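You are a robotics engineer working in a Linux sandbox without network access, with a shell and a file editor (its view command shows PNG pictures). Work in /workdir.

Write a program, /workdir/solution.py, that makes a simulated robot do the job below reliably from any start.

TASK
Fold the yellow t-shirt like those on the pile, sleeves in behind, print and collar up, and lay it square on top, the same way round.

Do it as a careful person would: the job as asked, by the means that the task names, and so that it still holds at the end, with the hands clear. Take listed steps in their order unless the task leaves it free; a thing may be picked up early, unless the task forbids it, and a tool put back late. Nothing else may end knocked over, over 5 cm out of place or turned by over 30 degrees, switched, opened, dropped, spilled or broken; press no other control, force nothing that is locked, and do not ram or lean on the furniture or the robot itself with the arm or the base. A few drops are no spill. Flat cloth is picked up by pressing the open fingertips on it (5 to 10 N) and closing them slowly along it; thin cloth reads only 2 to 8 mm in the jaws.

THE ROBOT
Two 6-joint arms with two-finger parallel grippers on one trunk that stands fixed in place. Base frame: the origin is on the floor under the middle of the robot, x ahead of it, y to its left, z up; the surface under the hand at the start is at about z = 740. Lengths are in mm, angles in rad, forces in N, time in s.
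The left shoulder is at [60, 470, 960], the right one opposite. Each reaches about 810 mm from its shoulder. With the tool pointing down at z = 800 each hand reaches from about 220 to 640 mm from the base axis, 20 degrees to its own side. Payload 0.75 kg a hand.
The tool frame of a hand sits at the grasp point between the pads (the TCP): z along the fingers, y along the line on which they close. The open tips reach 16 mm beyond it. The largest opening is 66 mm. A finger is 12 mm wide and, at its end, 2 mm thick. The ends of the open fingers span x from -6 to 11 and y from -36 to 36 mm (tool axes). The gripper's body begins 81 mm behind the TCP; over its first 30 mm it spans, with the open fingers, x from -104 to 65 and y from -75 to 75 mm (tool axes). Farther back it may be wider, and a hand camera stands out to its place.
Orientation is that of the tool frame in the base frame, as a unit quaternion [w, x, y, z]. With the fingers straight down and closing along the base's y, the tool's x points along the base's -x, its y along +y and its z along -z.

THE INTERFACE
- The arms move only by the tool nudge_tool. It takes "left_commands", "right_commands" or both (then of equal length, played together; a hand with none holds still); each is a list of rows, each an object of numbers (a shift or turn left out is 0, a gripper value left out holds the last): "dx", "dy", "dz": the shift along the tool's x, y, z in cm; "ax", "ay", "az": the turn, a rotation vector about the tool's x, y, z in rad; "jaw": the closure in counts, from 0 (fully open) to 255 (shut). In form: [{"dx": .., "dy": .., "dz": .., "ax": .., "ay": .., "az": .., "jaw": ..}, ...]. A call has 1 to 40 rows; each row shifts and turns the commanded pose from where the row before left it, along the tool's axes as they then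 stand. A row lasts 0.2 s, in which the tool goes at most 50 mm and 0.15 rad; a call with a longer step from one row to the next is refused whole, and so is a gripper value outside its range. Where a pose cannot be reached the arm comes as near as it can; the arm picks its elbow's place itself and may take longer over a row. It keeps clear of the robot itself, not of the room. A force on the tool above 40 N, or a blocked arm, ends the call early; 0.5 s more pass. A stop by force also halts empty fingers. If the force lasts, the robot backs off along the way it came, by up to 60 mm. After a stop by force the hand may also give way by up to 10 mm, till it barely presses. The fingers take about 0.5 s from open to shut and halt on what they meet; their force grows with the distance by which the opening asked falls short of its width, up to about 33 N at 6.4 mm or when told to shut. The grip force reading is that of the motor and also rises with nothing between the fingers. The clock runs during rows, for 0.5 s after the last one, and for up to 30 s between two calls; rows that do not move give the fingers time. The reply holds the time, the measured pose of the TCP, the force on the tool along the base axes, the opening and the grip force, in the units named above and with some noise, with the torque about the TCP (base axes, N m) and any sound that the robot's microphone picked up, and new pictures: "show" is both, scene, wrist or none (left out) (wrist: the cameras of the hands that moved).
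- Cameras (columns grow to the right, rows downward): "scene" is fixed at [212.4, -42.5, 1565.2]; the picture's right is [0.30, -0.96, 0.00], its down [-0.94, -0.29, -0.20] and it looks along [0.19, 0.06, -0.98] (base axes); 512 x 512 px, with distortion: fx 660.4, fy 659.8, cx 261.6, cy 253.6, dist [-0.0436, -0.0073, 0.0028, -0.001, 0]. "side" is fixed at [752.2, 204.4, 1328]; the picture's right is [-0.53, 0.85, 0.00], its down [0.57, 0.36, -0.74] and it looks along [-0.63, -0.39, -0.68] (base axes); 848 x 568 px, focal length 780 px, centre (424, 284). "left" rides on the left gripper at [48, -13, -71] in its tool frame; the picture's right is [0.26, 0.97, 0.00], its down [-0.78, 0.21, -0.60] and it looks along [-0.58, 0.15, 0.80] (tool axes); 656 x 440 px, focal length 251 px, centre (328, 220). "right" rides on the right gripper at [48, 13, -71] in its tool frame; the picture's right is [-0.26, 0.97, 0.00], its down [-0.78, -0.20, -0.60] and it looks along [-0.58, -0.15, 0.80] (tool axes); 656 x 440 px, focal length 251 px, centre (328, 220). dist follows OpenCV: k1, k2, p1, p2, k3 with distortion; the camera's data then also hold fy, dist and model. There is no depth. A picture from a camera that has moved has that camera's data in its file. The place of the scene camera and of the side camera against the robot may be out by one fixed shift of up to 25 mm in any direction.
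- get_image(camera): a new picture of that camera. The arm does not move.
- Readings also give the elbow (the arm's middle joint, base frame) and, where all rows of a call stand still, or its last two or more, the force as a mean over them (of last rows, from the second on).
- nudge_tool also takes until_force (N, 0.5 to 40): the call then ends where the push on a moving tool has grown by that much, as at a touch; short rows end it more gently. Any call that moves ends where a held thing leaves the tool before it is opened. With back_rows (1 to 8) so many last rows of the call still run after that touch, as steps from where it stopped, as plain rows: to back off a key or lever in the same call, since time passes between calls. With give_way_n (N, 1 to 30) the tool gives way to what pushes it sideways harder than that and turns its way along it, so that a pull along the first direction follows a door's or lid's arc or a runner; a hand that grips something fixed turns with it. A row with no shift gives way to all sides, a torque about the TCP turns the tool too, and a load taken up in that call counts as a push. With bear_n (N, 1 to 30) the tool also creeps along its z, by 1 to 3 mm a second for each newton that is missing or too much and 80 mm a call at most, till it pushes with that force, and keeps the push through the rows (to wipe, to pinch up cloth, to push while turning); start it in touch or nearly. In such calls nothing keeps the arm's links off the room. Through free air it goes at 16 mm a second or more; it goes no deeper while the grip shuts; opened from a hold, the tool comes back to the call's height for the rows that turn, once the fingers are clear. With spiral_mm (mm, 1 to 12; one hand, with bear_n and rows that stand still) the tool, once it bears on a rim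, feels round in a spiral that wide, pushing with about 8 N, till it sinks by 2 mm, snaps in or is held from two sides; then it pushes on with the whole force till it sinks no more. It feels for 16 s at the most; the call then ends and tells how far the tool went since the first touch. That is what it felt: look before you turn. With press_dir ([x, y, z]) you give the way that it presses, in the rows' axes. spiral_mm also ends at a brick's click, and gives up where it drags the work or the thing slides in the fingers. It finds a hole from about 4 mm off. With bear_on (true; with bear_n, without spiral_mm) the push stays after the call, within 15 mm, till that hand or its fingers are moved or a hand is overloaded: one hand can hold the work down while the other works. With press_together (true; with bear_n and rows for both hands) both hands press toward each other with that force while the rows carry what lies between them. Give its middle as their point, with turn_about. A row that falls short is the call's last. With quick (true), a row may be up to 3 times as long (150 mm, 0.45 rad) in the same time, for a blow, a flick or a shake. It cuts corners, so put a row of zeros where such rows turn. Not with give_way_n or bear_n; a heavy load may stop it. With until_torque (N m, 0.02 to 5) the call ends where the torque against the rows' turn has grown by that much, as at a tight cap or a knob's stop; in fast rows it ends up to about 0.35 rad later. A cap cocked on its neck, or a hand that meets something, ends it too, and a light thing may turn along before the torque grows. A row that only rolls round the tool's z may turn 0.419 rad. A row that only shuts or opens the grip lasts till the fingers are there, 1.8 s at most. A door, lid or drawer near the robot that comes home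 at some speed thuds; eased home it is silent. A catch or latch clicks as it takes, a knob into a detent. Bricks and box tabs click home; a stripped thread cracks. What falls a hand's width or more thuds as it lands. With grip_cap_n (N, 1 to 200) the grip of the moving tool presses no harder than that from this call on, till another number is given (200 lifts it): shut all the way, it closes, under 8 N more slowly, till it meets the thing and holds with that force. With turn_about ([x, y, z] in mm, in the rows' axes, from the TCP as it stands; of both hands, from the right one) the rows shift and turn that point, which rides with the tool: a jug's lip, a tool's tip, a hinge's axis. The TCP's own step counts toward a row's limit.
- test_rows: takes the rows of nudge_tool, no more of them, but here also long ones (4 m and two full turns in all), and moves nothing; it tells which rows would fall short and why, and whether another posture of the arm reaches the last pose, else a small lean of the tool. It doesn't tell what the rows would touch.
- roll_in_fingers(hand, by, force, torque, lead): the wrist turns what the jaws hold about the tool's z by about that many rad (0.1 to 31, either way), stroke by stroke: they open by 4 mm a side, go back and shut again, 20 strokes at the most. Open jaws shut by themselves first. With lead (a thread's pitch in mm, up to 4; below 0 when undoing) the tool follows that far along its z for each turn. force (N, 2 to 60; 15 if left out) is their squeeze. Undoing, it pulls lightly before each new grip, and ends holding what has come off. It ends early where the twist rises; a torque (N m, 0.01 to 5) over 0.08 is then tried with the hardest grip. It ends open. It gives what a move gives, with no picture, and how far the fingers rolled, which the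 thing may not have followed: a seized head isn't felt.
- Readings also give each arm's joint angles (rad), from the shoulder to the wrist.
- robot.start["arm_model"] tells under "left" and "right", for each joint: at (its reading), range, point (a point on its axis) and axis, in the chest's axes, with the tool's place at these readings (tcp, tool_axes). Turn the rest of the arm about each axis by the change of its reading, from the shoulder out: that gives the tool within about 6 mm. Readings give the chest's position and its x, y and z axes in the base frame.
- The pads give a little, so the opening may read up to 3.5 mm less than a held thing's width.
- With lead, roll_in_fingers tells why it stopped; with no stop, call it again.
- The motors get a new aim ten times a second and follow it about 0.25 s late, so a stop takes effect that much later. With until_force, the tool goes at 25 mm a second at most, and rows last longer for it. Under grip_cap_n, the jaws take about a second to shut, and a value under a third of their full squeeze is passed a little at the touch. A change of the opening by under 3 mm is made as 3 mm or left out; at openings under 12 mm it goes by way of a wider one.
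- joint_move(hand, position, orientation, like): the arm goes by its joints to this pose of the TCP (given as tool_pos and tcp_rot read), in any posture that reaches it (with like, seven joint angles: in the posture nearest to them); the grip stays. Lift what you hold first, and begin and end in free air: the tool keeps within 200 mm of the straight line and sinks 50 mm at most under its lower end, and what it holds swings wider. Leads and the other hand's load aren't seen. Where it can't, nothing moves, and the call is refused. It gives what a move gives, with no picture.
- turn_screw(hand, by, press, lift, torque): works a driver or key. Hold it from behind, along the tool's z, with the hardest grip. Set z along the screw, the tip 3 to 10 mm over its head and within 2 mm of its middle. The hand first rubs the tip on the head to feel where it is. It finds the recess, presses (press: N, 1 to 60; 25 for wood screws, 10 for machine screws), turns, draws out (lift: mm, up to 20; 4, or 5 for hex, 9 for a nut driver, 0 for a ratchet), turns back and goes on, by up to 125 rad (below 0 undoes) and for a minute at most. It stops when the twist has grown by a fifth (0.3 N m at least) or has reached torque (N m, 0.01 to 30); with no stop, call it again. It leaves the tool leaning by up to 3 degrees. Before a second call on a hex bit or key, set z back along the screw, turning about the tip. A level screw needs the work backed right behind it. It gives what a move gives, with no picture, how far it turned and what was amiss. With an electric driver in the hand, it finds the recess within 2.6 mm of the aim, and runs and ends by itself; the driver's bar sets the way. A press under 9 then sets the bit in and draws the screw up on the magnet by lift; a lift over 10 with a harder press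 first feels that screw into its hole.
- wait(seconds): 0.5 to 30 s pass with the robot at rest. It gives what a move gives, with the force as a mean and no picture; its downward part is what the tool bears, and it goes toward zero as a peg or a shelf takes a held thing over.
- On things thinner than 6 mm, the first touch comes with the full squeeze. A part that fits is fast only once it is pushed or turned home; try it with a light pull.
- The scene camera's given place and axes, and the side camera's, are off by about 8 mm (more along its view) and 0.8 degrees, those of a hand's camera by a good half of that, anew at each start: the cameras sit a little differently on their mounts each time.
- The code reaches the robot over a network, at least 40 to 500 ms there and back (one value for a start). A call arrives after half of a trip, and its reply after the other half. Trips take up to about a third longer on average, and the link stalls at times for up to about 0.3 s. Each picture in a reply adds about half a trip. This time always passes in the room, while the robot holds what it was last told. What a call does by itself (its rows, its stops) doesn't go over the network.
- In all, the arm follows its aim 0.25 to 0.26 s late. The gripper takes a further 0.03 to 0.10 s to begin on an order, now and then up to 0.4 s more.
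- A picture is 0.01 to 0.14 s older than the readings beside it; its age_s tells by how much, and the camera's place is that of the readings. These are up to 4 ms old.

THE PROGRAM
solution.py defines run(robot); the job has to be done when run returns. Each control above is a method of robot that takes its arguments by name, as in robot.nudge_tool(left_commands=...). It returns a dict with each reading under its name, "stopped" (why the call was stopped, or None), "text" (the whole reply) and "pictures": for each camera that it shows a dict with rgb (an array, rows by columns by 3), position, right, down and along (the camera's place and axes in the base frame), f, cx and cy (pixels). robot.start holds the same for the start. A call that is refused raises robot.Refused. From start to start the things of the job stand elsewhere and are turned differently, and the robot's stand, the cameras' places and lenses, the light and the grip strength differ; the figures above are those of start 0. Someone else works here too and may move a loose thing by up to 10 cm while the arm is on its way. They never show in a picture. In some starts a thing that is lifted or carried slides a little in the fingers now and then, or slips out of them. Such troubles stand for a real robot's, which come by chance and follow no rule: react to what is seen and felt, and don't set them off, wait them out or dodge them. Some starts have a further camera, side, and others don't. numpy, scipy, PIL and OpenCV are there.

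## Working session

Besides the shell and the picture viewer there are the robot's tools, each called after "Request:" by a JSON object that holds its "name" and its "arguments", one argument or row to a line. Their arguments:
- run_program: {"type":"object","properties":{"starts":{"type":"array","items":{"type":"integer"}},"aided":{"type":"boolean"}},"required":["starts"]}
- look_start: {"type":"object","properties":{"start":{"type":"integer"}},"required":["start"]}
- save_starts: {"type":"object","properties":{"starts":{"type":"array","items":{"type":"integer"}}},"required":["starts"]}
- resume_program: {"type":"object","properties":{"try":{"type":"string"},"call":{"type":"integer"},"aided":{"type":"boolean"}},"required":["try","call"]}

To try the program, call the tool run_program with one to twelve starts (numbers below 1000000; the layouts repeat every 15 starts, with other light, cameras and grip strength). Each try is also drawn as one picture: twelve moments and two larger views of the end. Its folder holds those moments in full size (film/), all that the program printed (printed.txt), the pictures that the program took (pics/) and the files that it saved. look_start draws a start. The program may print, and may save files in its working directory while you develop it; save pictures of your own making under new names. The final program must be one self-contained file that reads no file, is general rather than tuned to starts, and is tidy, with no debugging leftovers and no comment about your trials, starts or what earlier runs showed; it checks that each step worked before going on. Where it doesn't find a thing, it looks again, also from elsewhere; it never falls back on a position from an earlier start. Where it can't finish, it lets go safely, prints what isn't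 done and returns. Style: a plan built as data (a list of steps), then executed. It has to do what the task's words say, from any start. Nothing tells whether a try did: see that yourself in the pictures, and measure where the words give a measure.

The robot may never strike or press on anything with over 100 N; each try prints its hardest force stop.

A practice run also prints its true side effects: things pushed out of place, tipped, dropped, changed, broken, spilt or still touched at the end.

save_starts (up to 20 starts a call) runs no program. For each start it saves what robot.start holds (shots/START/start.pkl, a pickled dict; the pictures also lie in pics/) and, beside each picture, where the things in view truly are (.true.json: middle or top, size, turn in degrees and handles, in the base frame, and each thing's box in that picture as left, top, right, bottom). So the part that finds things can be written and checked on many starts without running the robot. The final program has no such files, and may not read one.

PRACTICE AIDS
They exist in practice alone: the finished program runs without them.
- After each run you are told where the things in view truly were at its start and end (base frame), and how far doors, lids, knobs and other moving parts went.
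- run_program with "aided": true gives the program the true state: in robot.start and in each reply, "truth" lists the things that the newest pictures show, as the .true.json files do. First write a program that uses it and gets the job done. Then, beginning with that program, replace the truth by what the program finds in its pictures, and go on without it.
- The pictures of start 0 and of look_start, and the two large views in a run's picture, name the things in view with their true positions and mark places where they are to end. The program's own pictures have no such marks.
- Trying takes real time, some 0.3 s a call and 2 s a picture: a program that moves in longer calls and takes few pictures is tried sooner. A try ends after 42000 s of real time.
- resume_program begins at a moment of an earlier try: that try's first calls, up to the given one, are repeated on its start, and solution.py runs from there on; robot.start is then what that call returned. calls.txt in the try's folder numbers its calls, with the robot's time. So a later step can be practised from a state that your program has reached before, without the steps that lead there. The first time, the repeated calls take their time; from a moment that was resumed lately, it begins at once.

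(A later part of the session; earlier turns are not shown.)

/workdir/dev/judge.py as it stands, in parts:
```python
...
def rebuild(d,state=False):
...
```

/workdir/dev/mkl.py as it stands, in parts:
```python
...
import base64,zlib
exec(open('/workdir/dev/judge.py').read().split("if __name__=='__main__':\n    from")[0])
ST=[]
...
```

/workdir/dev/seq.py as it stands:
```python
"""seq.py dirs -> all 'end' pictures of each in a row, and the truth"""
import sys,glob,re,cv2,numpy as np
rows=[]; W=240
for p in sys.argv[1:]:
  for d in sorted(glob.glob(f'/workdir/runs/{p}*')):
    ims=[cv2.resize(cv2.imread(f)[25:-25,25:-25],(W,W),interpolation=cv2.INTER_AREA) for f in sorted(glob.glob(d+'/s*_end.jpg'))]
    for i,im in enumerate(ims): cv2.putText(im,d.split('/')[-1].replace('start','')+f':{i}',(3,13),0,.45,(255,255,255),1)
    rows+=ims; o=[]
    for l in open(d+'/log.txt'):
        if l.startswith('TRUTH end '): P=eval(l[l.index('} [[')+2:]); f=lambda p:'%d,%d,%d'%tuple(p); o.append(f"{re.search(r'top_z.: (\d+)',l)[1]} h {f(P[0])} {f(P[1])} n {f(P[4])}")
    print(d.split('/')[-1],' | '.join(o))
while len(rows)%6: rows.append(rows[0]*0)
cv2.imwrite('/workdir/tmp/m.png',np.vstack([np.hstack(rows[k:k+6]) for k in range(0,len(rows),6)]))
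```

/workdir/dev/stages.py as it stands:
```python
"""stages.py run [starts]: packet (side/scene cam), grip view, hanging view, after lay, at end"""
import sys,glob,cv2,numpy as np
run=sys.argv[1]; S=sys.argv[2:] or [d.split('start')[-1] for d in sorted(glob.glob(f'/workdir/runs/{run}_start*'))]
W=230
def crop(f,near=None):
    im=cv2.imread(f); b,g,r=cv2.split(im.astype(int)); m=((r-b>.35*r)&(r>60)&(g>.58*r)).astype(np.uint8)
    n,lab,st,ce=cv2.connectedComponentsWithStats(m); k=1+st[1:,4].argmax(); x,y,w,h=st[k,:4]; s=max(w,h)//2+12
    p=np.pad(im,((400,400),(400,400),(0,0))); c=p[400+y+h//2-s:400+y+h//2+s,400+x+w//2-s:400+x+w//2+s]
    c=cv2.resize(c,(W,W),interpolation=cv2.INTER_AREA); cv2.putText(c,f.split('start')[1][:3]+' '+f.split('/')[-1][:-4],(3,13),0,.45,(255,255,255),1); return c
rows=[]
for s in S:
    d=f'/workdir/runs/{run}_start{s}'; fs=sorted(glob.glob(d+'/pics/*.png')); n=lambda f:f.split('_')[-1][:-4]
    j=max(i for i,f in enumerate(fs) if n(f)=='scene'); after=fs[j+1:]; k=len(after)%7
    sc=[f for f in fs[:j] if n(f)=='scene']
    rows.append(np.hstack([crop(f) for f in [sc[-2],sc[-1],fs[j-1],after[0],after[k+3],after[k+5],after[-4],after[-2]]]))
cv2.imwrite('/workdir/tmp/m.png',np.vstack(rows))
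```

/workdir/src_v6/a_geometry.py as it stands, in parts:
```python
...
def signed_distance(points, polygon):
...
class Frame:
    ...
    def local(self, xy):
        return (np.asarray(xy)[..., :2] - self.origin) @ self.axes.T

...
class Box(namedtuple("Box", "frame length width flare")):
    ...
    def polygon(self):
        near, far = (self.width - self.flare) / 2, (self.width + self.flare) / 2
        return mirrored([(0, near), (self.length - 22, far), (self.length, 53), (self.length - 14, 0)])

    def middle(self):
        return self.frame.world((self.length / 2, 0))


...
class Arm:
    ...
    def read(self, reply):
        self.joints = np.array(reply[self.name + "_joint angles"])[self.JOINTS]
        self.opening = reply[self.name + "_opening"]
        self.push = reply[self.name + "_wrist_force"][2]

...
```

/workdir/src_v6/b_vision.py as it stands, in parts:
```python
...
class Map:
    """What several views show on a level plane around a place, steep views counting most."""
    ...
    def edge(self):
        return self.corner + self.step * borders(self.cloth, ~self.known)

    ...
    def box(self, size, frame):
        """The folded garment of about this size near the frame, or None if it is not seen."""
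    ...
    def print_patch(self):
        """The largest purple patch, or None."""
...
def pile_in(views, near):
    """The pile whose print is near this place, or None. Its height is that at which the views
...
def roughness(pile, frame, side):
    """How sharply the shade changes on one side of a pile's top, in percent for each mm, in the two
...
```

```bash
cd /workdir; cat src/c_body.py; cat mk.sh; grep -n "def roughness" -A22 src/b_vision.py; nproc; uptime
```

```text
# ---------------------------------------------------------------- moving

# Places from which the left hand's camera looks at something: (x and y from it, z, yaw, tilt).
# Those of the right hand are their mirror images.
LOOK = [(-60, 250, 1040, -90, tilt) for tilt in (0, 17, 34)]
LOOK_ROUND = [(50, 170, 960, -150, 10), (-40, 130, 890, -160, 0), (-30, 130, 930, -60, 12),
              (-50, 130, 900, 40, 8), (-130, 140, 1000, 0, 6), (-130, 140, 1000, 0, 28)]
LOOK_AHEAD = [(-100, 0, 1060, 0, tilt) for tilt in (0, 17, 34)]
LOOK_HIGH = [(0, -120, 1060, 90, 5), (0, -120, 1060, 90, 22), (110, 0, 1020, -150, 10), (50, 60, 1040, -60, 4)]

REST = {hand: pose((330, 330 * SIDE[hand]), 1020, -45 * SIDE[hand]) for hand in HANDS}

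# A pinch at an edge: the place on the edge, the way inward, how far outside it the outer finger
# stands, the opening, the dip of the outer finger, about the hand's yaw, its lean toward its
# shoulder, and how far it goes inward as it closes.
Grip = namedtuple("Grip", "edge inward outside opening dip facing lean scoop", defaults=(0, 0))

PRESSED = 7.0  # how far the aim lies under the surface while a hand bears on it


class Stopped(Trouble):
    """The robot ended a move early."""


class Body:
    """Both arms and the cameras, worked in true poses."""

    def __init__(self, robot):
        self.robot = robot
        self.arms = {hand: Arm(hand, robot.start) for hand in HANDS}
        self.mounts = {name: np.zeros(6) for name in robot.start["pictures"]}

    def actual(self, hand):
        return self.arms[hand].actual()

    def aim(self, hand):
        return self.arms[hand].aim()

    def holds(self, hand):
        """Whether there is cloth between the shut fingers."""
        return self.arms[hand].opening > 1.0

    def rows(self, hand, path, openings):
        """The rows that take a hand's aim along the path, and the joints at their end."""
        arm = self.arms[hand]
        rows, joints = [], arm.command
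        for hand_pose, opening in zip(path, openings):
            tcp, tool = arm.forward(joints)[:2]
            joints = arm.joints_for(hand_pose, joints)
            next_tcp, next_tool = arm.forward(joints)[:2]
            step = np.r_[tool.T @ (next_tcp - tcp) / 10, Rotation.from_matrix(tool.T @ next_tool).as_rotvec()]
            rows.append(dict(zip(("dx", "dy", "dz", "ax", "ay", "az"), step.round(6).tolist())))
            if opening is not None:
                rows[-1]["jaw"] = int(round(255 * (1 - min(opening / OPEN, 1))))
        return rows, joints

    def play(self, paths, openings=None, **options):
        """One row for each pose of the hands' paths, which are equally long."""
        count = len(next(iter(paths.values())))
        openings = openings if isinstance(openings, list) else [openings] * count
        for first in range(0, count, 40):
            parts = {hand: self.rows(hand, path[first:first + 40], openings[first:]) for hand, path in paths.items()}
            try:
                reply = self.robot.nudge_tool(**{hand + "_commands": part[0] for hand, part in parts.items()},
                                              **options)
            except self.robot.Refused as refusal:
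                raise Trouble(f"a move was refused ({refusal})") from None
            for arm in self.arms.values():
                arm.read(reply)
            for hand, (_, joints) in parts.items():
                arm = self.arms[hand]
                arm.command = arm.joints if reply["stopped"] else joints
                if "bear_n" in options and not reply["stopped"]:
                    arm.sink_aim(arm.actual()[2] - PRESSED)
            if reply["stopped"]:
                raise Stopped(reply["stopped"])

    def move(self, ways, step=42, opening=None, **options):
        """Take the hands' aims together through their lists of poses, at most step a row."""
        paths = {hand: [self.aim(hand)] for hand in ways}
        for leg in zip(*ways.values()):
            spans = [goal - path[-1] for goal, path in zip(leg, paths.values())]
            rows = max(max(np.linalg.norm(span[:3]) / step, (abs(span[3]) + np.linalg.norm(span[4:])) / 7.5)
                       for span in spans)
            for goal, path in zip(leg, paths.values()):
                path.extend(np.linspace(path[-1], goal, int(rows) + 2)[1:])
        self.play({hand: path[1:] for hand, path in paths.items()}, opening, **options)

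    def follow(self, ways, piece=6, step=42, **options):
        """Like move, but piece by piece, each time making up for how far the hands trail."""
        count = len(next(iter(ways.values())))
        cuts = sorted({0, *range(count - 1, 0, -piece), count})
        for first, last in zip(cuts, cuts[1:]):
            pieces = {}
            for hand, way in ways.items():
                lag = np.clip(self.aim(hand) - self.actual(hand), -25, 25)
                pieces[hand] = [shifted(goal, lag[:2], lag[2]) for goal in way[first:last]]
                if "bear_n" in options:
                    for goal in pieces[hand]:
                        goal[2] = self.aim(hand)[2]
            self.move(pieces, step, **options)

    def shift(self, hands, step=20, opening=None, **change):
        self.move({hand: [shifted(self.aim(hand), **change)] for hand in hands}, step, opening)

    def hold(self, hands, openings, **options):
        """Stand still for as many rows as there are openings."""
        self.play({hand: [self.aim(hand)] * len(openings) for hand in hands}, openings, **options)

    def settle(self, goals, opening=None):
        """Bring the hands truly to their goals. The joints stick, so each comes from the same
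        side every time, and what is left over is then made up for."""
        wanted = {hand: self.arms[hand].joints_for(goal, self.arms[hand].joints) for hand, goal in goals.items()}
        commands = dict(wanted)
        for _ in range(4):
            ways = {}
            for hand, command in commands.items():
                arm = self.arms[hand]
                rising = np.sign(arm.joints_for(shifted(goals[hand], z=10), wanted[hand]) - wanted[hand] + 1e-4)
                ways[hand] = [arm.pose_at(command + np.radians(back) * rising) for back in (1.3, 1.3, 0, 0)]
            self.move(ways, opening=opening)
            commands = {hand: command + wanted[hand] - self.arms[hand].joints for hand, command in commands.items()
                        if np.abs(goals[hand] - self.actual(hand)).max() > 1.8}
            if not commands:
                return

    def travel(self, goals, opening=OPEN, clear=850):
        """Go to the goals through free air, no lower than clear on the way."""
        for _ in range(2):
            ways = {}
            for hand, goal in goals.items():
                arm, here = self.arms[hand], self.aim(hand)
                ways[hand] = [arm.eased(shifted(end, z=max(clear - end[2], 0))) for end in (here, goal)] + [goal] * 2
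            self.move(ways, opening=opening)
            astray = [hand for hand in goals if np.linalg.norm((goals[hand] - self.actual(hand))[:3]) > 20]
            if not astray:
                return
            for hand in astray:
                self.arms[hand].command = self.arms[hand].joints
        raise Trouble(f"the {astray[0]} hand does not get to its place")

    def view(self, name):
        picture = self.robot.get_image(camera=name)["pictures"][name]
        return View(name, picture, self.arms, self.mounts[name])

    def look(self, centre, places=LOOK, hands=HANDS):
        """Views of a place from the hands' cameras; with both hands, from the fixed ones too."""
        views = []
        for dx, dy, z, yaw, tilt in places:
            goals = {}
            for hand in hands:
                arm, side = self.arms[hand], SIDE[hand]
                xy = np.maximum(centre + np.array([dx, side * dy]), (270, -np.inf))
                goals[hand] = arm.eased(pose(xy, z, arm.yaw_near(xy, side * yaw, 360), tilt * unit(side * yaw)))
            self.travel(goals)
            fixed = [name for name in self.mounts if name not in HANDS and hands == HANDS and not views]
            views += [self.view(name) for name in list(hands) + fixed]
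        return views

    def press(self, goals, opening, force):
        """From above the goals, which lie on a surface: come down on them and bear on it."""
        if any(np.linalg.norm(goal[4:]) > 38 for goal in goals.values()):
            raise Trouble("a hand has no room to press on the cloth where it lies")
        self.settle({hand: shifted(goal, z=14) for hand, goal in goals.items()}, opening)
        self.shift(goals, z=-11, step=6)
        bearing = set()
        for _ in range(5):
            self.hold(goals, [opening] * 3, bear_n=force)
            bearing |= {hand for hand in goals if self.arms[hand].push > force}
            if len(bearing) == len(goals):
                return
        raise Trouble("the fingers do not come to rest on the cloth")

    def sliding_paths(self, stations, pivot, spots, top):
        """The paths of hands that stay on their spots of a garment as it goes through the stations."""
        frames = [stations[0]]
        for station in stations[1:]:
            start = frames[-1]
            change = np.r_[station.world(pivot) - start.world(pivot), wrap(station.yaw - start.yaw)]
            rows = int(max(np.linalg.norm(change[:2]) / 18, abs(change[2]) / 4.5)) + 1
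            frames += [start.moved(pivot, change * (k + 1) / rows) for k in range(rows)]
        between, halfway, paths = np.mean(list(spots.values()), 0), frames[len(frames) // 2], {}
        for hand, spot in spots.items():
            arm = self.arms[hand]
            yaw = arm.outward(halfway.world(spot)) - (frames[0].yaw + frames[-1].yaw) / 2
            taut = [between + (spot - between) * (1 + 0.005 * min(k, 3)) for k in range(len(frames))]
            paths[hand] = arm.eased_path([pose(f.world(uv), top, yaw + f.yaw) for f, uv in zip(frames, taut)])
        return paths

    def slide(self, paths):
        """From above the paths' starts: press on the cloth and take it along them."""
        self.press({hand: path[0] for hand, path in paths.items()}, 10, 4)
        self.follow({hand: path[1:] + path[-1:] for hand, path in paths.items()}, piece=5, bear_n=4)
        self.shift(paths, z=55, step=15)

    def grip_pose(self, hand, grip, z):
        arm = self.arms[hand]
        xy = grip.edge + unit(grip.inward) * (grip.opening / 2 - grip.outside)
        yaw = grip.facing + wrap(grip.inward + 90 - grip.facing, 180)
        tilt = grip.dip * unit(grip.inward) + grip.lean * unit(yaw)
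        return arm.eased(pose(xy, z, yaw, tilt), (yaw, yaw + 180))

    def pinch(self, grips, top):
        """From above the grips: press the open fingertips on the cloth and close them slowly."""
        opening = max(grip.opening for grip in grips.values())
        self.press({hand: self.grip_pose(hand, grip, top) for hand, grip in grips.items()}, opening, 6)
        for _ in range(3):
            left = max(self.arms[hand].opening for hand in grips)
            openings = list(np.arange(left - 6, 9, -6)) + [0, 0]
            paths = {hand: [shifted(self.aim(hand), unit(grip.inward) * grip.scoop * (left - gap) / opening)
                            for gap in openings] for hand, grip in grips.items()}
            try:
                return self.play(paths, openings, bear_n=6)
            except Stopped:
                continue
        raise Trouble("the fingers do not close on the cloth")

    def carry(self, paths, early=0, **options):
        """Take what the hands hold along the paths. Where one of two loses it in the early rows,
        the other lays it back as it was; later, it carries on alone."""
        starts = {hand: shifted(self.actual(hand), z=6) for hand in paths}
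        done, lead = 0, next(iter(paths))
        for _ in range(3):
            try:
                self.follow({hand: path[done:] for hand, path in paths.items()}, **options)
                if any(map(self.holds, paths)):
                    return
            except Stopped:
                done += int(np.linalg.norm((paths[lead][done:] - self.actual(lead))[:, :3], axis=1).argmin())
            holding = [hand for hand in paths if self.holds(hand)]
            if holding and len(holding) < len(paths) and done < early:
                self.follow({hand: [shifted(row, z=0 if hand in holding else 30)
                                    for row in path[done::-1] + [starts[hand]] * 2] for hand, path in paths.items()})
                self.let_go({hand: np.zeros(2) for hand in holding})
            if not all(map(self.holds, paths)) and (done < early or not holding):
                raise Trouble("the cloth slipped out of the fingers")
        raise Trouble("the hands keep being stopped")

    def let_go(self, sweeps):
        """Open a little, stroke the held edge flat by each hand's sweep, and draw the fingers out."""
        opening = max(self.arms[hand].opening for hand in sweeps)
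        stroke = [(0.15, 0), (0.3, 0), (0.65, 1), (1, 3)] if np.any(list(sweeps.values())) else [(0, 0)] * 2
        paths = {hand: [shifted(self.aim(hand), share * sweep, rise) for share, rise in stroke]
                 for hand, sweep in sweeps.items()}
        self.play(paths, [opening + 9] + [opening + 17] * (len(stroke) - 1))
        away = {hand: 25 * (UP - axes_of(self.aim(hand))[:, 2]) for hand in sweeps}
        self.move({hand: [self.arms[hand].eased(shifted(self.aim(hand), way[:2], way[2]))]
                   for hand, way in away.items()}, step=13)

    def dip(self, hand, goal):
        """Come down gently on the goal, with the fingers a little apart."""
        self.travel({hand: shifted(goal, z=60)}, 20, clear=goal[2] + 60)
        self.follow({hand: [shifted(goal, z=z) for z in (34, 19, 6, 0, 0)]}, piece=3, step=14)

    def brush(self, hand, start, end):
        """Pass the fingertips from one point to the other, as far as the arm has room."""
        arm = self.arms[hand]
        yaw = arm.yaw_near(start, heading(start - end))
        path = [arm.eased(pose(point, point[2], yaw)) for point in np.linspace(start, end, 9)
                if np.linalg.norm(point[:2] - arm.shoulder[:2]) > NEAREST]
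        self.dip(hand, path[0])
        self.follow({hand: path[1:]}, piece=4, step=18)
        self.shift([hand], z=60)

    def stretch(self, hand, point, way):
        """Hold the cloth down at the point with one fingertip, and slide the other away from it
        by opening the jaws. That draws it smooth and does not drag it along."""
        arm, openings = self.arms[hand], [29, 38, 47, 56, OPEN, OPEN]
        yaw, along = arm.yaw_near(point, way + 90), unit(way)
        self.dip(hand, arm.eased(pose(point[:2] + 10 * along, point[2], yaw, 4 * along)))
        self.play({hand: [shifted(self.aim(hand), (gap - 20) / 2 * along, (gap - 20) / 30) for gap in openings]},
                  openings)
        self.shift([hand], z=60)

    def free(self):
        """Whatever the hands are at: bring held cloth down, let go of it and rise."""
        for hand, arm in self.arms.items():
            if self.holds(hand) and arm.opening < 15:
                self.shift([hand], z=min(860 - self.aim(hand)[2], 0))
            self.hold([hand], [max(arm.opening, 25)] * 2)
            self.move({hand: [arm.eased(shifted(self.aim(hand), z=max(900 - self.aim(hand)[2], 0)))]}, step=15)


#!/bin/sh
cd /workdir
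if [ $# -eq 0 ]; then cat src/a_geometry.py src/b_vision.py src/c_body.py src/d_job.py > solution.py
else cat src/a_geometry.py src/b_vision.py src/c_body.py src/d_job.py dev/harness.py dev/over.py "$@" > solution.py; fi
219:def roughness(pile, frame, side):
220-    """How sharply the shade changes on one side of a pile's top, in percent for each mm, in the two
221-    views that show it most. Smooth cloth changes slowly, and a ridge at once."""
222-    v, u = np.meshgrid(side * np.arange(4, 69, 2), np.arange(70, 157, 2))
223-    points = np.dstack([frame.world(np.dstack([u, v])), np.full(u.shape, pile.top)])
224-    slopes = []
225-    for view in pile.views:
226-        barred = view.hidden | cv2.dilate(view.purple, np.ones((11, 11), np.uint8))
227-        layers = np.dstack([cv2.GaussianBlur(view.rgb[..., 0], (0, 0), 1.2), 1 - barred]).astype(np.float32)
228-        red, plain = cv2.split(cv2.remap(layers, view.pixels(points).astype(np.float32), None, cv2.INTER_LINEAR))
229-        slope = 50 * np.hypot(*np.gradient(np.log(cv2.GaussianBlur(red, (0, 0), 1) + 5)))
230-        used = slope[3:-3, 3:-3][cv2.erode(plain, None)[3:-3, 3:-3] > 0.99]
231-        if len(used) > 200:
232-            slopes.append(np.percentile(used, 90))
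233-    return np.mean(sorted(slopes)[-2:]) if slopes else 0.0
234-
235-
236-def calibrate(views, arms, mounts, frame):
237-    """Fit the joints' offsets, the cameras' mounts and the shirt's frame to its outline in all
238-    the views. Gives the frame and the share of the outline's points that agree."""
239-    rays = []
240-    for view in views:
241-        pixels = borders(view.yellow, view.hidden)
2
 19:21:33 up  5:18,  0 users,  load average: 0.11, 0.29, 0.16
```

```bash
cd /workdir; ls runs | tail -30; ls tmp | head -100; cat tmp/seq.py
```

```text
053_start547
053_start548
053_start549
053_start551
053_start553
054_start549
055_start541
056_start551
057_start556
057_start557
057_start558
057_start559
057_start560
057_start562
057_start563
057_start564
057_start566
057_start567
057_start568
057_start569
058_start570
058_start571
058_start572
058_start573
058_start575
058_start576
058_start577
058_start578
058_start579
058_start580
R.pkl
U.npy
all_left.png
all_right.png
all_scene.png
all_side.png
c2.py
clean_a.py
clean_b.py
clean_c.py
clean_d.py
f1.txt
f2.txt
fake
j48.png
k.py
m.png
m1.png
m2.png
m3.png
m46.png
m47.png
o.png
o48.png
seq.py
t.py
t2.py
t3.py
t4.py
t5.py
t6.py
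views.pkl
w
import sys,glob,cv2,numpy as np
src=open('dev/stages.py').read(); exec(src[src.index('W=230'):src.index('rows=[]')]); W=300
rows=[]
for s in sys.argv[1:]:
    d=glob.glob(f'/workdir/runs/*_start{s}')[0]; fs=sorted(glob.glob(d+'/pics/*.png')); n=lambda f:f.split('_')[-1][:-4]
    j=max(i for i,f in enumerate(fs) if n(f)=='scene'); after=fs[j+1:]; k=len(after)%7; sc=[f for f in fs[:j] if n(f)=='scene']
    ims=[crop(f) for f in [sc[-2],sc[-1],fs[j-1],after[0]]]
    for i in range(k,len(after),7): ims+=[crop(after[i+1]),crop(after[i+5])]
    while len(ims)%6: ims.append(ims[0]*0)
    rows+=[np.hstack(ims[i:i+6]) for i in range(0,len(ims),6)]
cv2.imwrite('/workdir/tmp/m.png',np.vstack(rows))
```

```bash
cd /workdir; cat src/b_vision.py; cat dev/judge.py; ls dev; ls -d runs/*561 runs/*565 runs/*574 2>/dev/null
```

```text
# ---------------------------------------------------------------- seeing

# What the open fingers hide from the left hand's camera, in focal lengths from its centre.
FINGERS = [np.array([(-1.4, -0.40), (-0.22, -0.40), (-0.21, -0.12), (-0.72, 0.9), (-1.4, 0.9)]),
           np.array([(0.23, -0.08), (0.29, -0.21), (0.45, -0.21), (1.4, 0.22), (1.4, 0.9), (0.40, 0.9)])]

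Patch = namedtuple("Patch", "middle area turn")  # the square print; its turn is that of its diagonals
Pile = namedtuple("Pile", "box top patch views")  # the top shirt's outline, height and print, as seen in views


def cloth_masks(rgb):
    """Where a picture shows yellow cloth, and where it shows the purple print."""
    red, green, blue = cv2.split(cv2.GaussianBlur(rgb.astype(np.float32), (0, 0), 0.8))
    strength = np.minimum(red, 1.25 * green) - blue
    hue = (strength > np.maximum(0.3 * red, 30)) & (green > 0.58 * red) & (green < 1.2 * red)
    window = np.ones((7, 7), np.uint8)
    inside = cv2.erode(hue.astype(np.uint8), window) > 0
    yellow = inside | (hue & (strength > 0.5 * cv2.dilate(strength, window)))
    purple = (blue - green > np.maximum(0.3 * blue, 30)) & (red > green)
    return yellow.astype(np.uint8), purple.astype(np.uint8)


def borders(mask, unknown):
    """Points (column, row) on the outer borders of a mask, away from where it is unknown."""
    barred = cv2.dilate(unknown.astype(np.uint8), np.ones((7, 7), np.uint8),
                        borderType=cv2.BORDER_CONSTANT, borderValue=1)
    found = [np.zeros((0, 2))]
    for contour in cv2.findContours(mask.astype(np.uint8), cv2.RETR_EXTERNAL, cv2.CHAIN_APPROX_NONE)[0]:
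        ring = contour[:, 0]
        if len(ring) > 60:
            along = np.roll(ring, -3, 0) - np.roll(ring, 3, 0)
            out = np.c_[-along[:, 1], along[:, 0]] / (np.linalg.norm(along, axis=1)[:, None] + 1e-9)
            smooth = sum(np.roll(ring, k, 0) for k in range(-2, 3)) / 5 + 0.5 * out
            found.append(smooth[barred[ring[:, 1], ring[:, 0]] == 0])
    return np.vstack(found)


class View:
    """A picture, with its camera's place put right by the arm's offsets and the mount's."""

    def __init__(self, name, picture, arms, mount):
        self.name, self.mount, self.rgb = name, mount, picture["rgb"]
        self.arm = arms.get(name)
        self.joints = self.arm.joints if self.arm else None
        self.position = np.array(picture["position"], float)
        self.axes = np.array([picture["right"], picture["down"], picture["along"]], float).T
        self.focal = np.array([picture["f"], picture.get("fy", picture["f"])], float)
        self.centre = np.array([picture["cx"], picture["cy"]], float)
        self.lens = np.array(picture.get("dist", np.zeros(5)), float)
        self.yellow, self.purple = cloth_masks(self.rgb)
        self.hidden = np.zeros(self.yellow.shape, np.uint8)
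        if self.arm:
            for finger in FINGERS:
                corners = finger * (SIDE[name], 1) * self.focal + self.centre
                cv2.fillPoly(self.hidden, [corners.astype(np.int32)], 1)
        for other in arms.values():
            if other is not self.arm:
                self.hide(other.balls())

    def hide(self, balls):
        position, axes = self.placed()
        for centre, radius in balls:
            x, y, depth = (centre - position) @ axes
            if depth > radius and np.hypot(x, y) < 2 * depth:
                column, row = (np.array([x, y]) / depth * self.focal + self.centre).astype(int)
                size = self.focal[0] * radius * np.linalg.norm([x, y, depth]) / depth ** 2
                cv2.circle(self.hidden, (int(column), int(row)), int(size), 1, -1)

    def placed(self):
        position, axes = self.position, self.axes
        if self.arm:
            read_tcp, read_tool = self.arm.forward(self.joints)[:2]
            tcp, tool = self.arm.forward(self.joints + self.arm.offsets)[:2]
            position, axes = tcp + tool @ read_tool.T @ (position - read_tcp), tool @ read_tool.T @ axes
        return position + axes @ self.mount[:3], axes @ turn(self.mount[3:])

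    def pixels(self, points):
        position, axes = self.placed()
        local = (points - position) @ axes
        x, y = np.moveaxis(local[..., :2] / np.maximum(local[..., 2:], 1), -1, 0)
        k1, k2, p1, p2, k3 = self.lens
        square = np.minimum(x * x + y * y, 1)
        gain = 1 + square * (k1 + square * (k2 + square * k3))
        bent = np.stack([x * gain + 2 * p1 * x * y + p2 * (square + 2 * x * x),
                         y * gain + 2 * p2 * x * y + p1 * (square + 2 * y * y)], -1)
        return np.where(local[..., 2:] > 1, np.clip(bent * self.focal + self.centre, -9, 9999), -9)

    def rays(self, pixels):
        flat = ((pixels - self.centre) / self.focal).reshape(-1, 1, 2)
        return np.c_[cv2.undistortPoints(flat, np.eye(3), self.lens)[:, 0], np.ones(len(pixels))]

    def ground(self, rays, z):
        position, axes = self.placed()
        ways = rays @ axes.T
        return position[:2] + ways[:, :2] * ((z - position[2]) / np.minimum(ways[:, 2], -0.05))[:, None]

    def behind_beam(self, xy, z):
        """Whether the sight of these points passes through the beam or ends on its face."""
        position, x = self.placed()[0], xy[..., 0]
        share = min((BEAM_TOP - z) / max(position[2] - z, 1), 1)
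        return np.minimum(x, x + (position[0] - x) * share) < BEAM_FACE + 8


class Map:
    """What several views show on a level plane around a place, steep views counting most."""

    def __init__(self, views, centre, radius, z=CLOTH, step=2.0, share=0.5, flattest=0.35):
        self.centre, self.radius, self.step = np.asarray(centre[:2]), radius, step
        self.corner = self.centre - radius
        ticks = np.arange(0, 2 * radius, step)
        self.xy = self.corner + np.stack(np.meshgrid(ticks, ticks), -1)
        points = np.dstack([self.xy, np.full(self.xy.shape[:2], z)])
        sums = np.zeros(self.xy.shape[:2] + (3,))
        for view in views:
            layers = np.dstack([view.yellow | view.purple, view.purple, 1 - view.hidden]).astype(np.float32)
            seen = cv2.remap(layers, view.pixels(points).astype(np.float32), None, cv2.INTER_LINEAR)
            sight = view.placed()[0] - points
            steep = sight[..., 2] / np.linalg.norm(sight, axis=-1)
            usable = (seen[..., 2] > 0.99) & (steep > flattest) & ~view.behind_beam(self.xy, z)
            sums += seen * (usable * steep ** 8)[..., None]
        self.known = sums[..., 2] > 0
        self.cloth = sums[..., 0] > share * sums[..., 2]
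        self.purple = sums[..., 1] / np.maximum(sums[..., 2], 1e-9)

    def edge(self):
        return self.corner + self.step * borders(self.cloth, ~self.known)

    def filled(self, corners):
        """The share of a polygon that is cloth, as far as it is seen."""
        inside = np.zeros(self.known.shape, np.uint8)
        cv2.fillPoly(inside, [np.round((corners - self.corner) / self.step).astype(np.int32)], 1)
        return (inside & self.cloth).sum() / max((inside & self.known).sum(), 1)

    def differs(self, views):
        """Whether newer views show cloth where the table was bare, or the other way round."""
        newer = Map(views, self.centre, self.radius, step=self.step, flattest=0.7)
        changed = (newer.cloth != self.cloth) & newer.known & self.known
        return cv2.erode(changed.astype(np.uint8), np.ones((int(30 / self.step),) * 2), borderValue=0).any()

    def search(self, polygon, yaws):
        """The frame in which the polygon, with bare table round it, matches best."""
        pivot = middle_of(polygon)
        votes = np.where(self.cloth, 1.0, -0.6).astype(np.float32) * self.known
        half = int(np.linalg.norm(polygon - pivot, axis=1).max() / self.step) + 10
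        best = (-np.inf, None)
        for yaw in yaws:
            shape = np.zeros((2 * half + 1,) * 2, np.float32)
            corners = Frame.placing(pivot, (0, 0), yaw).world(polygon) / self.step + half
            cv2.fillPoly(shape, [np.round(corners).astype(np.int32)], 1)
            kernel = 2 * shape - cv2.dilate(shape, np.ones((2 * int(16 / self.step) + 1,) * 2))
            _, score, _, (column, row) = cv2.minMaxLoc(cv2.filter2D(votes, -1, kernel, borderType=cv2.BORDER_CONSTANT))
            if score > best[0]:
                best = (score, Frame.placing(pivot, self.xy[row, column], yaw))
        return best[1]

    def fit(self, polygon, frame, pivot, where=None):
        """The frame near this one that lays the polygon on the cloth's edge, and how much of the
        edge then lies on it. where(uv) picks the part of the edge that counts."""
        points, change = self.edge(), np.zeros(3)
        for scale in (12, 5, 2):
            local = frame.moved(pivot, change).local(points)
            used = points[(np.abs(signed_distance(local, polygon)) < 40) & (where(local) if where else True)]
            if len(used) * self.step < 50:
                return frame, 0.0

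            def gaps(x):
                return signed_distance(frame.moved(pivot, x).local(used), polygon)

            change = least_squares(lambda x: np.r_[softened(gaps(x), scale), x / (30, 30, 8)], change).x
        return frame.moved(pivot, change), np.mean(np.abs(gaps(change)) < 10)

    def box(self, size, frame):
        """The folded garment of about this size near the frame, or None if it is not seen."""
        points, length, width = self.edge(), size.length, size.width
        for slack in (45, 25):
            u, v = frame.local(points).T
            along, across = (u > 15) & (u < length - 55), np.abs(v) < width / 2 - 15
            parts = [along & (np.abs(v - side * width / 2) < slack) for side in (1, -1)]
            parts += [across & (np.abs(u - end) < slack) for end in (0, length - 10)]
            if min(map(np.count_nonzero, parts)) * self.step < 40:
                return None
            left, right = (fitted_line(u[part], v[part]) for part in parts[:2])
            near, far = np.median(u[parts[2]]), np.percentile(u[parts[3]], 94)
            middle, spread = (left + right) / 2, left - right
            frame = Frame(frame.world((near, np.polyval(middle, near))), frame.yaw + np.degrees(middle[0]))
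            length, width = far - near, np.polyval(spread, (near + far) / 2)
        return Box(frame, length, width, spread[0] * length)

    def print_patch(self):
        """The largest purple patch, or None."""
        labels = cv2.connectedComponents((self.purple > 0.5).astype(np.uint8))[1]
        areas = np.bincount(labels.ravel())[1:] * self.step ** 2
        if areas.max(initial=0) < 500:
            return None
        points = self.xy[labels == 1 + areas.argmax()]
        spokes = (points - points.mean(0)) @ (1, 1j)
        return Patch(points.mean(0), areas.max(), np.angle((spokes ** 4).sum(), deg=True) / 4)


def pile_in(views, near):
    """The pile whose print is near this place, or None. Its height is that at which the views
    agree about the print, and its collar lies at the end farther from the print."""
    def sharpness(z):
        purple = Map(views, near, 110, z).purple
        return (purple ** 2).sum() / (purple.sum() + 1)

    top = max(range(765, 865, 3), key=sharpness)
    patch = Map(views, near, 150, top).print_patch()
    if patch is None:
        return None
    found = Map(views, near, 230, top - 8, share=0.85)
    frame = found.search(PACKET.polygon(), range(0, 180, 3))
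    if frame.local(patch.middle)[0] > PACKET.length / 2:
        frame = Frame(frame.world((PACKET.length, 0)), frame.yaw + 180)
    box = found.box(PACKET, Frame(frame.origin, wrap(frame.yaw)))
    return box and Pile(box, top, patch, views)


def roughness(pile, frame, side):
    """How sharply the shade changes on one side of a pile's top, in percent for each mm, in the two
    views that show it most. Smooth cloth changes slowly, and a ridge at once."""
    v, u = np.meshgrid(side * np.arange(4, 69, 2), np.arange(70, 157, 2))
    points = np.dstack([frame.world(np.dstack([u, v])), np.full(u.shape, pile.top)])
    slopes = []
    for view in pile.views:
        barred = view.hidden | cv2.dilate(view.purple, np.ones((11, 11), np.uint8))
        layers = np.dstack([cv2.GaussianBlur(view.rgb[..., 0], (0, 0), 1.2), 1 - barred]).astype(np.float32)
        red, plain = cv2.split(cv2.remap(layers, view.pixels(points).astype(np.float32), None, cv2.INTER_LINEAR))
        slope = 50 * np.hypot(*np.gradient(np.log(cv2.GaussianBlur(red, (0, 0), 1) + 5)))
        used = slope[3:-3, 3:-3][cv2.erode(plain, None)[3:-3, 3:-3] > 0.99]
        if len(used) > 200:
            slopes.append(np.percentile(used, 90))
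    return np.mean(sorted(slopes)[-2:]) if slopes else 0.0


def calibrate(views, arms, mounts, frame):
    """Fit the joints' offsets, the cameras' mounts and the shirt's frame to its outline in all
    the views. Gives the frame and the share of the outline's points that agree."""
    rays = []
    for view in views:
        pixels = borders(view.yellow, view.hidden)
        rays.append(view.rays(pixels[::len(pixels) // 120 + 1]) if len(pixels) else np.zeros((0, 3)))
    spread = np.r_[40, 40, 5, [1.2, 1.2, 1.2, 3, 2, 2] * 2,
                   np.ravel([[4.5] * 3 + [0.4] * 3 if name in arms else [14] * 3 + [0.7] * 3 for name in mounts])]

    def apply(x):
        for arm, offsets in zip(arms.values(), x[3:15].reshape(2, 6)):
            arm.offsets = np.radians(offsets)
        for mount, values in zip(mounts.values(), x[15:].reshape(-1, 6)):
            mount[:] = values
        return frame.moved(MIDDLE, x[:3])

    def gaps(x, chosen):
        shirt = apply(x)
        return signed_distance(shirt.local(np.vstack([v.ground(r, CLOTH) for v, r in zip(views, chosen)])), SHIRT)

    x = np.zeros(len(spread))
    for scale in (25, 10, 4, 2):
        shirt, chosen = apply(x), []
        for view, ray in zip(views, rays):
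            xy = view.ground(ray, CLOTH)
            near = np.abs(signed_distance(shirt.local(xy), SHIRT)) < 20 + 2 * scale
            chosen.append(ray[near & ~view.behind_beam(xy, CLOTH)])
        x = least_squares(lambda x: np.r_[0.6 * softened(gaps(x, chosen), scale), x / spread], x,
                          x_scale=spread, ftol=1e-3, max_nfev=15).x
    agreeing = np.mean(np.abs(gaps(x, chosen)) < 4)
    return apply(x), agreeing


"""judge.py run: measure unaided tries from their own pictures (joints rebuilt from the cameras' places)"""
import sys,glob,json,pickle,os
exec(open('/workdir/dev/n2.py').read().split("if __name__=='__main__':\n  ims")[0])
sys.path.insert(0,'/workdir/dev'); import util
S0=util.load(0)
def rebuild(d,state=False):
    arms={h:Arm(h,S0) for h in HANDS}; cam={}
    for h,a in arms.items():
        p,R=a.forward(a.joints)[:2]; c=S0['pictures'][h]; cam[h]=(R.T@(c['position']-p),R.T@np.array([c['right'],c['down'],c['along']]).T)
    files=sorted(glob.glob(d+'/pics/*.png')); names=sorted({f.split('_')[-1][:-4] for f in files}); mounts={n:np.zeros(6) for n in names}
    def pic(f):
        c=json.load(open(f[:-3]+'json')); c['rgb']=cv2.imread(f)[:,:,::-1].copy(); return c
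    def place(h,c):
        R=np.array([c['right'],c['down'],c['along']]).T@cam[h][1].T; R=Rotation.from_matrix(R).as_matrix(); p=c['position']-R@cam[h][0]; f=R[:,2]
        tilt=np.degrees(np.arccos(np.clip(-f[2],-1,1)))*unit(heading(f)); tip=p+16*f; a=arms[h]; o=a.offsets; a.offsets=np.zeros(6)
        goal=pose(tip,tip[2],a.yaw_near(tip,heading(turn([-tilt[1],tilt[0],0])@-R[:,0]),360),tilt)
        for q in np.linspace(a.actual(),goal,8): a.joints=a.joints_for(q,a.joints)
        a.offsets=o
    files=[f for f in files if '/000_' not in f]; n=lambda f:f.split('_')[-1][:-4]; views=[]; k=0; pairs=0
    while pairs<9:
        group=[files[k],files[k+1]]; k+=2; pairs+=1
        while n(files[k]) not in HANDS: group.append(files[k]); k+=1
        P=[pic(f) for f in group]
        for f,c in zip(group[:2],P): place(n(f),c)
        views+=[View(n(f),c,arms,mounts[n(f)]) for f,c in zip(group,P)]
    first=views[:6+len(names)-2]
    fr,ag=calibrate(views,arms,mounts,Map(first,(440,40),460,step=4).search(SHIRT,range(-180,180,4)))
    place('left',dict(position=np.array(pic(files[0])['position']),**{k:pic(files[0])[k] for k in('right','down','along')}))
    def rv(fs):
        out=[]
        for f in fs: c=pic(f); place('right',c); out.append(View('right',c,{'right':arms['right']},mounts['right']))
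        return out
    j=max(i for i,f in enumerate(files) if n(f)=='scene' and i>8 and all(n(g)=='right' for g in files[i-8:i]))
    if state:
        k=max(i for i in range(j-8) if n(files[i])=='scene')-2; views=[]
        while k<j-8:
            group=[files[k],files[k+1]]; k+=2
            while n(files[k]) not in HANDS: group.append(files[k]); k+=1
            P=[pic(f) for f in group]
            for f,c in zip(group[:2],P): place(n(f),c)
            views+=[View(n(f),c,arms,mounts[n(f)]) for f,c in zip(group,P)]
        calls=[int(l.split()[0]) for l in open(d+'/calls.txt') if 'get_image' in l]
        return views,rv(files[j-8:j-1]),arms,mounts,calls[j-2]
    before=rv(files[j-8:j-1]); after=rv(files[-7:]); return before,after,ag
def mosaic(views,F,z,r=150):
    t=np.arange(r,-r,-1.); V,U=np.meshgrid(t,t+114); P=np.dstack([F.world(np.stack([U,V],-1)),np.full(U.shape,z)]); best=np.zeros(U.shape); out=np.zeros(U.shape+(3,),np.uint8)
    for v in views:
        px=v.pixels(P).astype(np.float32); ok=cv2.remap((1-v.hidden).astype(np.float32),px,None,1)>.99; d=v.placed()[0]-P
        w=ok*(d[...,2]/np.linalg.norm(d,axis=-1)); k=w>best; out[k]=cv2.remap(v.rgb,px,None,1)[k]; best=np.maximum(best,w)
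    return out[:,:,::-1].copy()
def one(d):
    s=d.split('start')[-1]; before,after,ag=rebuild(d)
    patch=Map(before[:3],(400,-400),330,800).print_patch(); old=pile_in(before,patch.middle); new=pile_in(after,patch.middle); F=old.box.frame
    o=hull(after,F,old.top+18,old.top+26); lab=cv2.connectedComponents(o.astype(np.uint8))[1]; o=lab==lab[150,140]
    ext=lambda r:(np.flatnonzero(r)[[0,-1]] if r.any() else np.array([0,0])); U=ext(o.any(1))-40; Vv=ext(o.any(0))-140
    txt=f"{s} pile {old.box.length:.0f}x{old.box.width:.0f} shirt u {U} v {Vv} size {np.ptp(U)}x{np.ptp(Vv)} "+' '.join('%d:%d..%d'%(u,*(ext(o[u+40])-140)) for u in (30,110,190))+(' print %.2f off %s turn %.0f'%(new.patch.area/old.patch.area,F.local(new.patch.middle)-F.local(old.patch.middle),wrap(new.patch.turn-old.patch.turn,90)) if new else ' None')
    im=mosaic(after,F,old.top+26); cv2.rectangle(im,(150-95,150-115),(150+95,150+114),(255,255,0),1); cv2.putText(im,s,(3,14),0,.5,(255,255,255),1)
    pickle.dump((before,after,old),open(d+'/judge.pkl','wb')) if 0 else None
    return txt,im
if __name__=='__main__':
    from multiprocessing import Pool
    cv2.setNumThreads(1)
    ds=[d for r in sys.argv[1].split(',') for d in sorted(glob.glob(f'/workdir/runs/{r}_start*'))]
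    with Pool(2) as p: R=p.map(one,ds)
    for t,_ in R: print(t)
    ims=[i for _,i in R]
    while len(ims)%4: ims.append(ims[0]*0)
    cv2.imwrite('/workdir/tmp/m.png',np.vstack([np.hstack(ims[k:k+4]) for k in range(0,len(ims),4)]))
air.py
bite.py
cal.py
chk.py
common.py
cor.py
dark.py
dumped.py
e1.py
e10.py
e11.py
e12.py
e13.py
e2.py
e3.py
e4.py
e5.py
e6.py
e7.py
e8.py
e9.py
eye.py
fake.py
fakel.py
fe.py
fem.py
fem2.py
fin.py
fit1.py
fit2.py
fit3.py
fit4.py
flap.py
grip.py
halfstat.py
hang.py
harness.py
hem.py
hv.py
judge.py
k1.py
k2.py
laid.py
lib0.py
lib1.py
mkl.py
mkres.py
mks.py
mku.py
mont.py
n1.py
n2.py
near.py
obl.py
off.py
over.py
pk.py
r.sh
reg.py
rep.py
row.py
seq.py
sheet.py
slip.py
stages.py
tri.py
turn.py
util.py
v16.py
v18.py
v27.py
v31.py
v32.py
v33.py
v34.py
v35.py
v39.py
v40.py
v42.py
warp.py
x1.py
x2.py
x3.py
x4.py
x5.py
x6.py
x7.py
x8.py
```

```bash
cd /workdir; cat > dev/stick.py <<'EOF'
import sys
exec(open('/workdir/dev/judge.py').read().split("def one(d):")[0])
def one(d):
    s=d.split('start')[-1]
    try:
        before,after,ag=rebuild(d)
        patch=Map(before[:3],(400,-400),330,800).print_patch(); old=pile_in(before,patch.middle); new=pile_in(after,patch.middle); F=old.box.frame
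        out=[]; ims=[]
        for z,share in [(old.top,0.85),(old.top+10,0.85),(old.top+10,0.97),(new.top-8,0.85)]:
            m=Map(after,old.box.middle(),200,z,share=share)
            lab=cv2.connectedComponents(cv2.morphologyEx(m.cloth.astype(np.uint8),cv2.MORPH_OPEN,np.ones((3,3))))[1]; m.cloth=lab==lab[100,100]
            e=m.edge()
            dn=signed_distance(new.box.frame.local(e),new.box.polygon()); do=signed_distance(F.local(e),old.box.polygon())
            k=np.minimum(dn,do).argmax()
            out.append('n%3.0f o%3.0f b%3.0f@%4.0f,%4.0f'%(dn.max(),do.max(),np.minimum(dn,do).max(),*F.local(e[k])))
        return d.split('/')[-1]+' '+' | '.join(out)+' shown %.2f L%.1f R%.1f'%(new.patch.area/old.patch.area,roughness(new,F,1),roughness(new,F,-1))
    except Exception as ex: return d+' '+repr(ex)
if __name__=='__main__':
    from multiprocessing import Pool
    cv2.setNumThreads(1)
    ds=[d for r in sys.argv[1].split(',') for d in sorted(glob.glob(f'/workdir/runs/{r}_start*'))]
    with Pool(2) as p:
        for t in p.imap(one,ds): print(t,flush=True)
EOF
time OMP_NUM_THREADS=1 timeout 500 python3 dev/stick.py 057,058; ls runs | cut -d_ -f1 | uniq -c | tail -16
```

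```text
/workdir/runs/057_start556 ValueError('attempt to get argmax of an empty sequence')
/workdir/runs/057_start557 ValueError('attempt to get argmax of an empty sequence')
/workdir/runs/057_start558 ValueError('attempt to get argmax of an empty sequence')
/workdir/runs/057_start559 ValueError('attempt to get argmax of an empty sequence')
/workdir/runs/057_start560 ValueError('attempt to get argmax of an empty sequence')
/workdir/runs/057_start562 ValueError('attempt to get argmax of an empty sequence')
057_start563 n 11 o  9 b  9@ 230, -46 | n 11 o 10 b 10@ 231, -49 | n-54 o-52 b-54@  92,  37 | n 13 o 12 b 11@ -11, -37 shown 0.97 L1.1 R1.1
/workdir/runs/057_start564 ValueError('attempt to get argmax of an empty sequence')
/workdir/runs/057_start566 ValueError('attempt to get argmax of an empty sequence')
/workdir/runs/057_start567 ValueError('attempt to get argmax of an empty sequence')
/workdir/runs/057_start568 ValueError('attempt to get argmax of an empty sequence')
/workdir/runs/057_start569 ValueError('attempt to get argmax of an empty sequence')
/workdir/runs/058_start570 ValueError('attempt to get argmax of an empty sequence')
/workdir/runs/058_start571 ValueError('attempt to get argmax of an empty sequence')
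/workdir/runs/058_start572 ValueError('attempt to get argmax of an empty sequence')
/workdir/runs/058_start573 ValueError('attempt to get argmax of an empty sequence')
058_start575 n 27 o 37 b 27@  25,-118 | n 24 o 33 b 24@  25,-115 | n 24 o 33 b 24@  25,-115 | n 13 o 26 b 13@  30,-104 shown 0.76 L4.5 R1.2
/workdir/runs/058_start576 ValueError('attempt to get argmax of an empty sequence')
/workdir/runs/058_start577 ValueError('attempt to get argmax of an empty sequence')
/workdir/runs/058_start578 ValueError('attempt to get argmax of an empty sequence')
/workdir/runs/058_start579 ValueError('attempt to get argmax of an empty sequence')
/workdir/runs/058_start580 ValueError('attempt to get argmax of an empty sequence')
     12 043
     12 044
     12 045
      1 046
      1 047
     12 048
      1 049
      1 050
      1 051
      1 052
     12 053
      1 054
      1 055
      1 056
     12 057
     10 058
real	1m30.608s
user	2m18.876s
sys	0m1.877s
```

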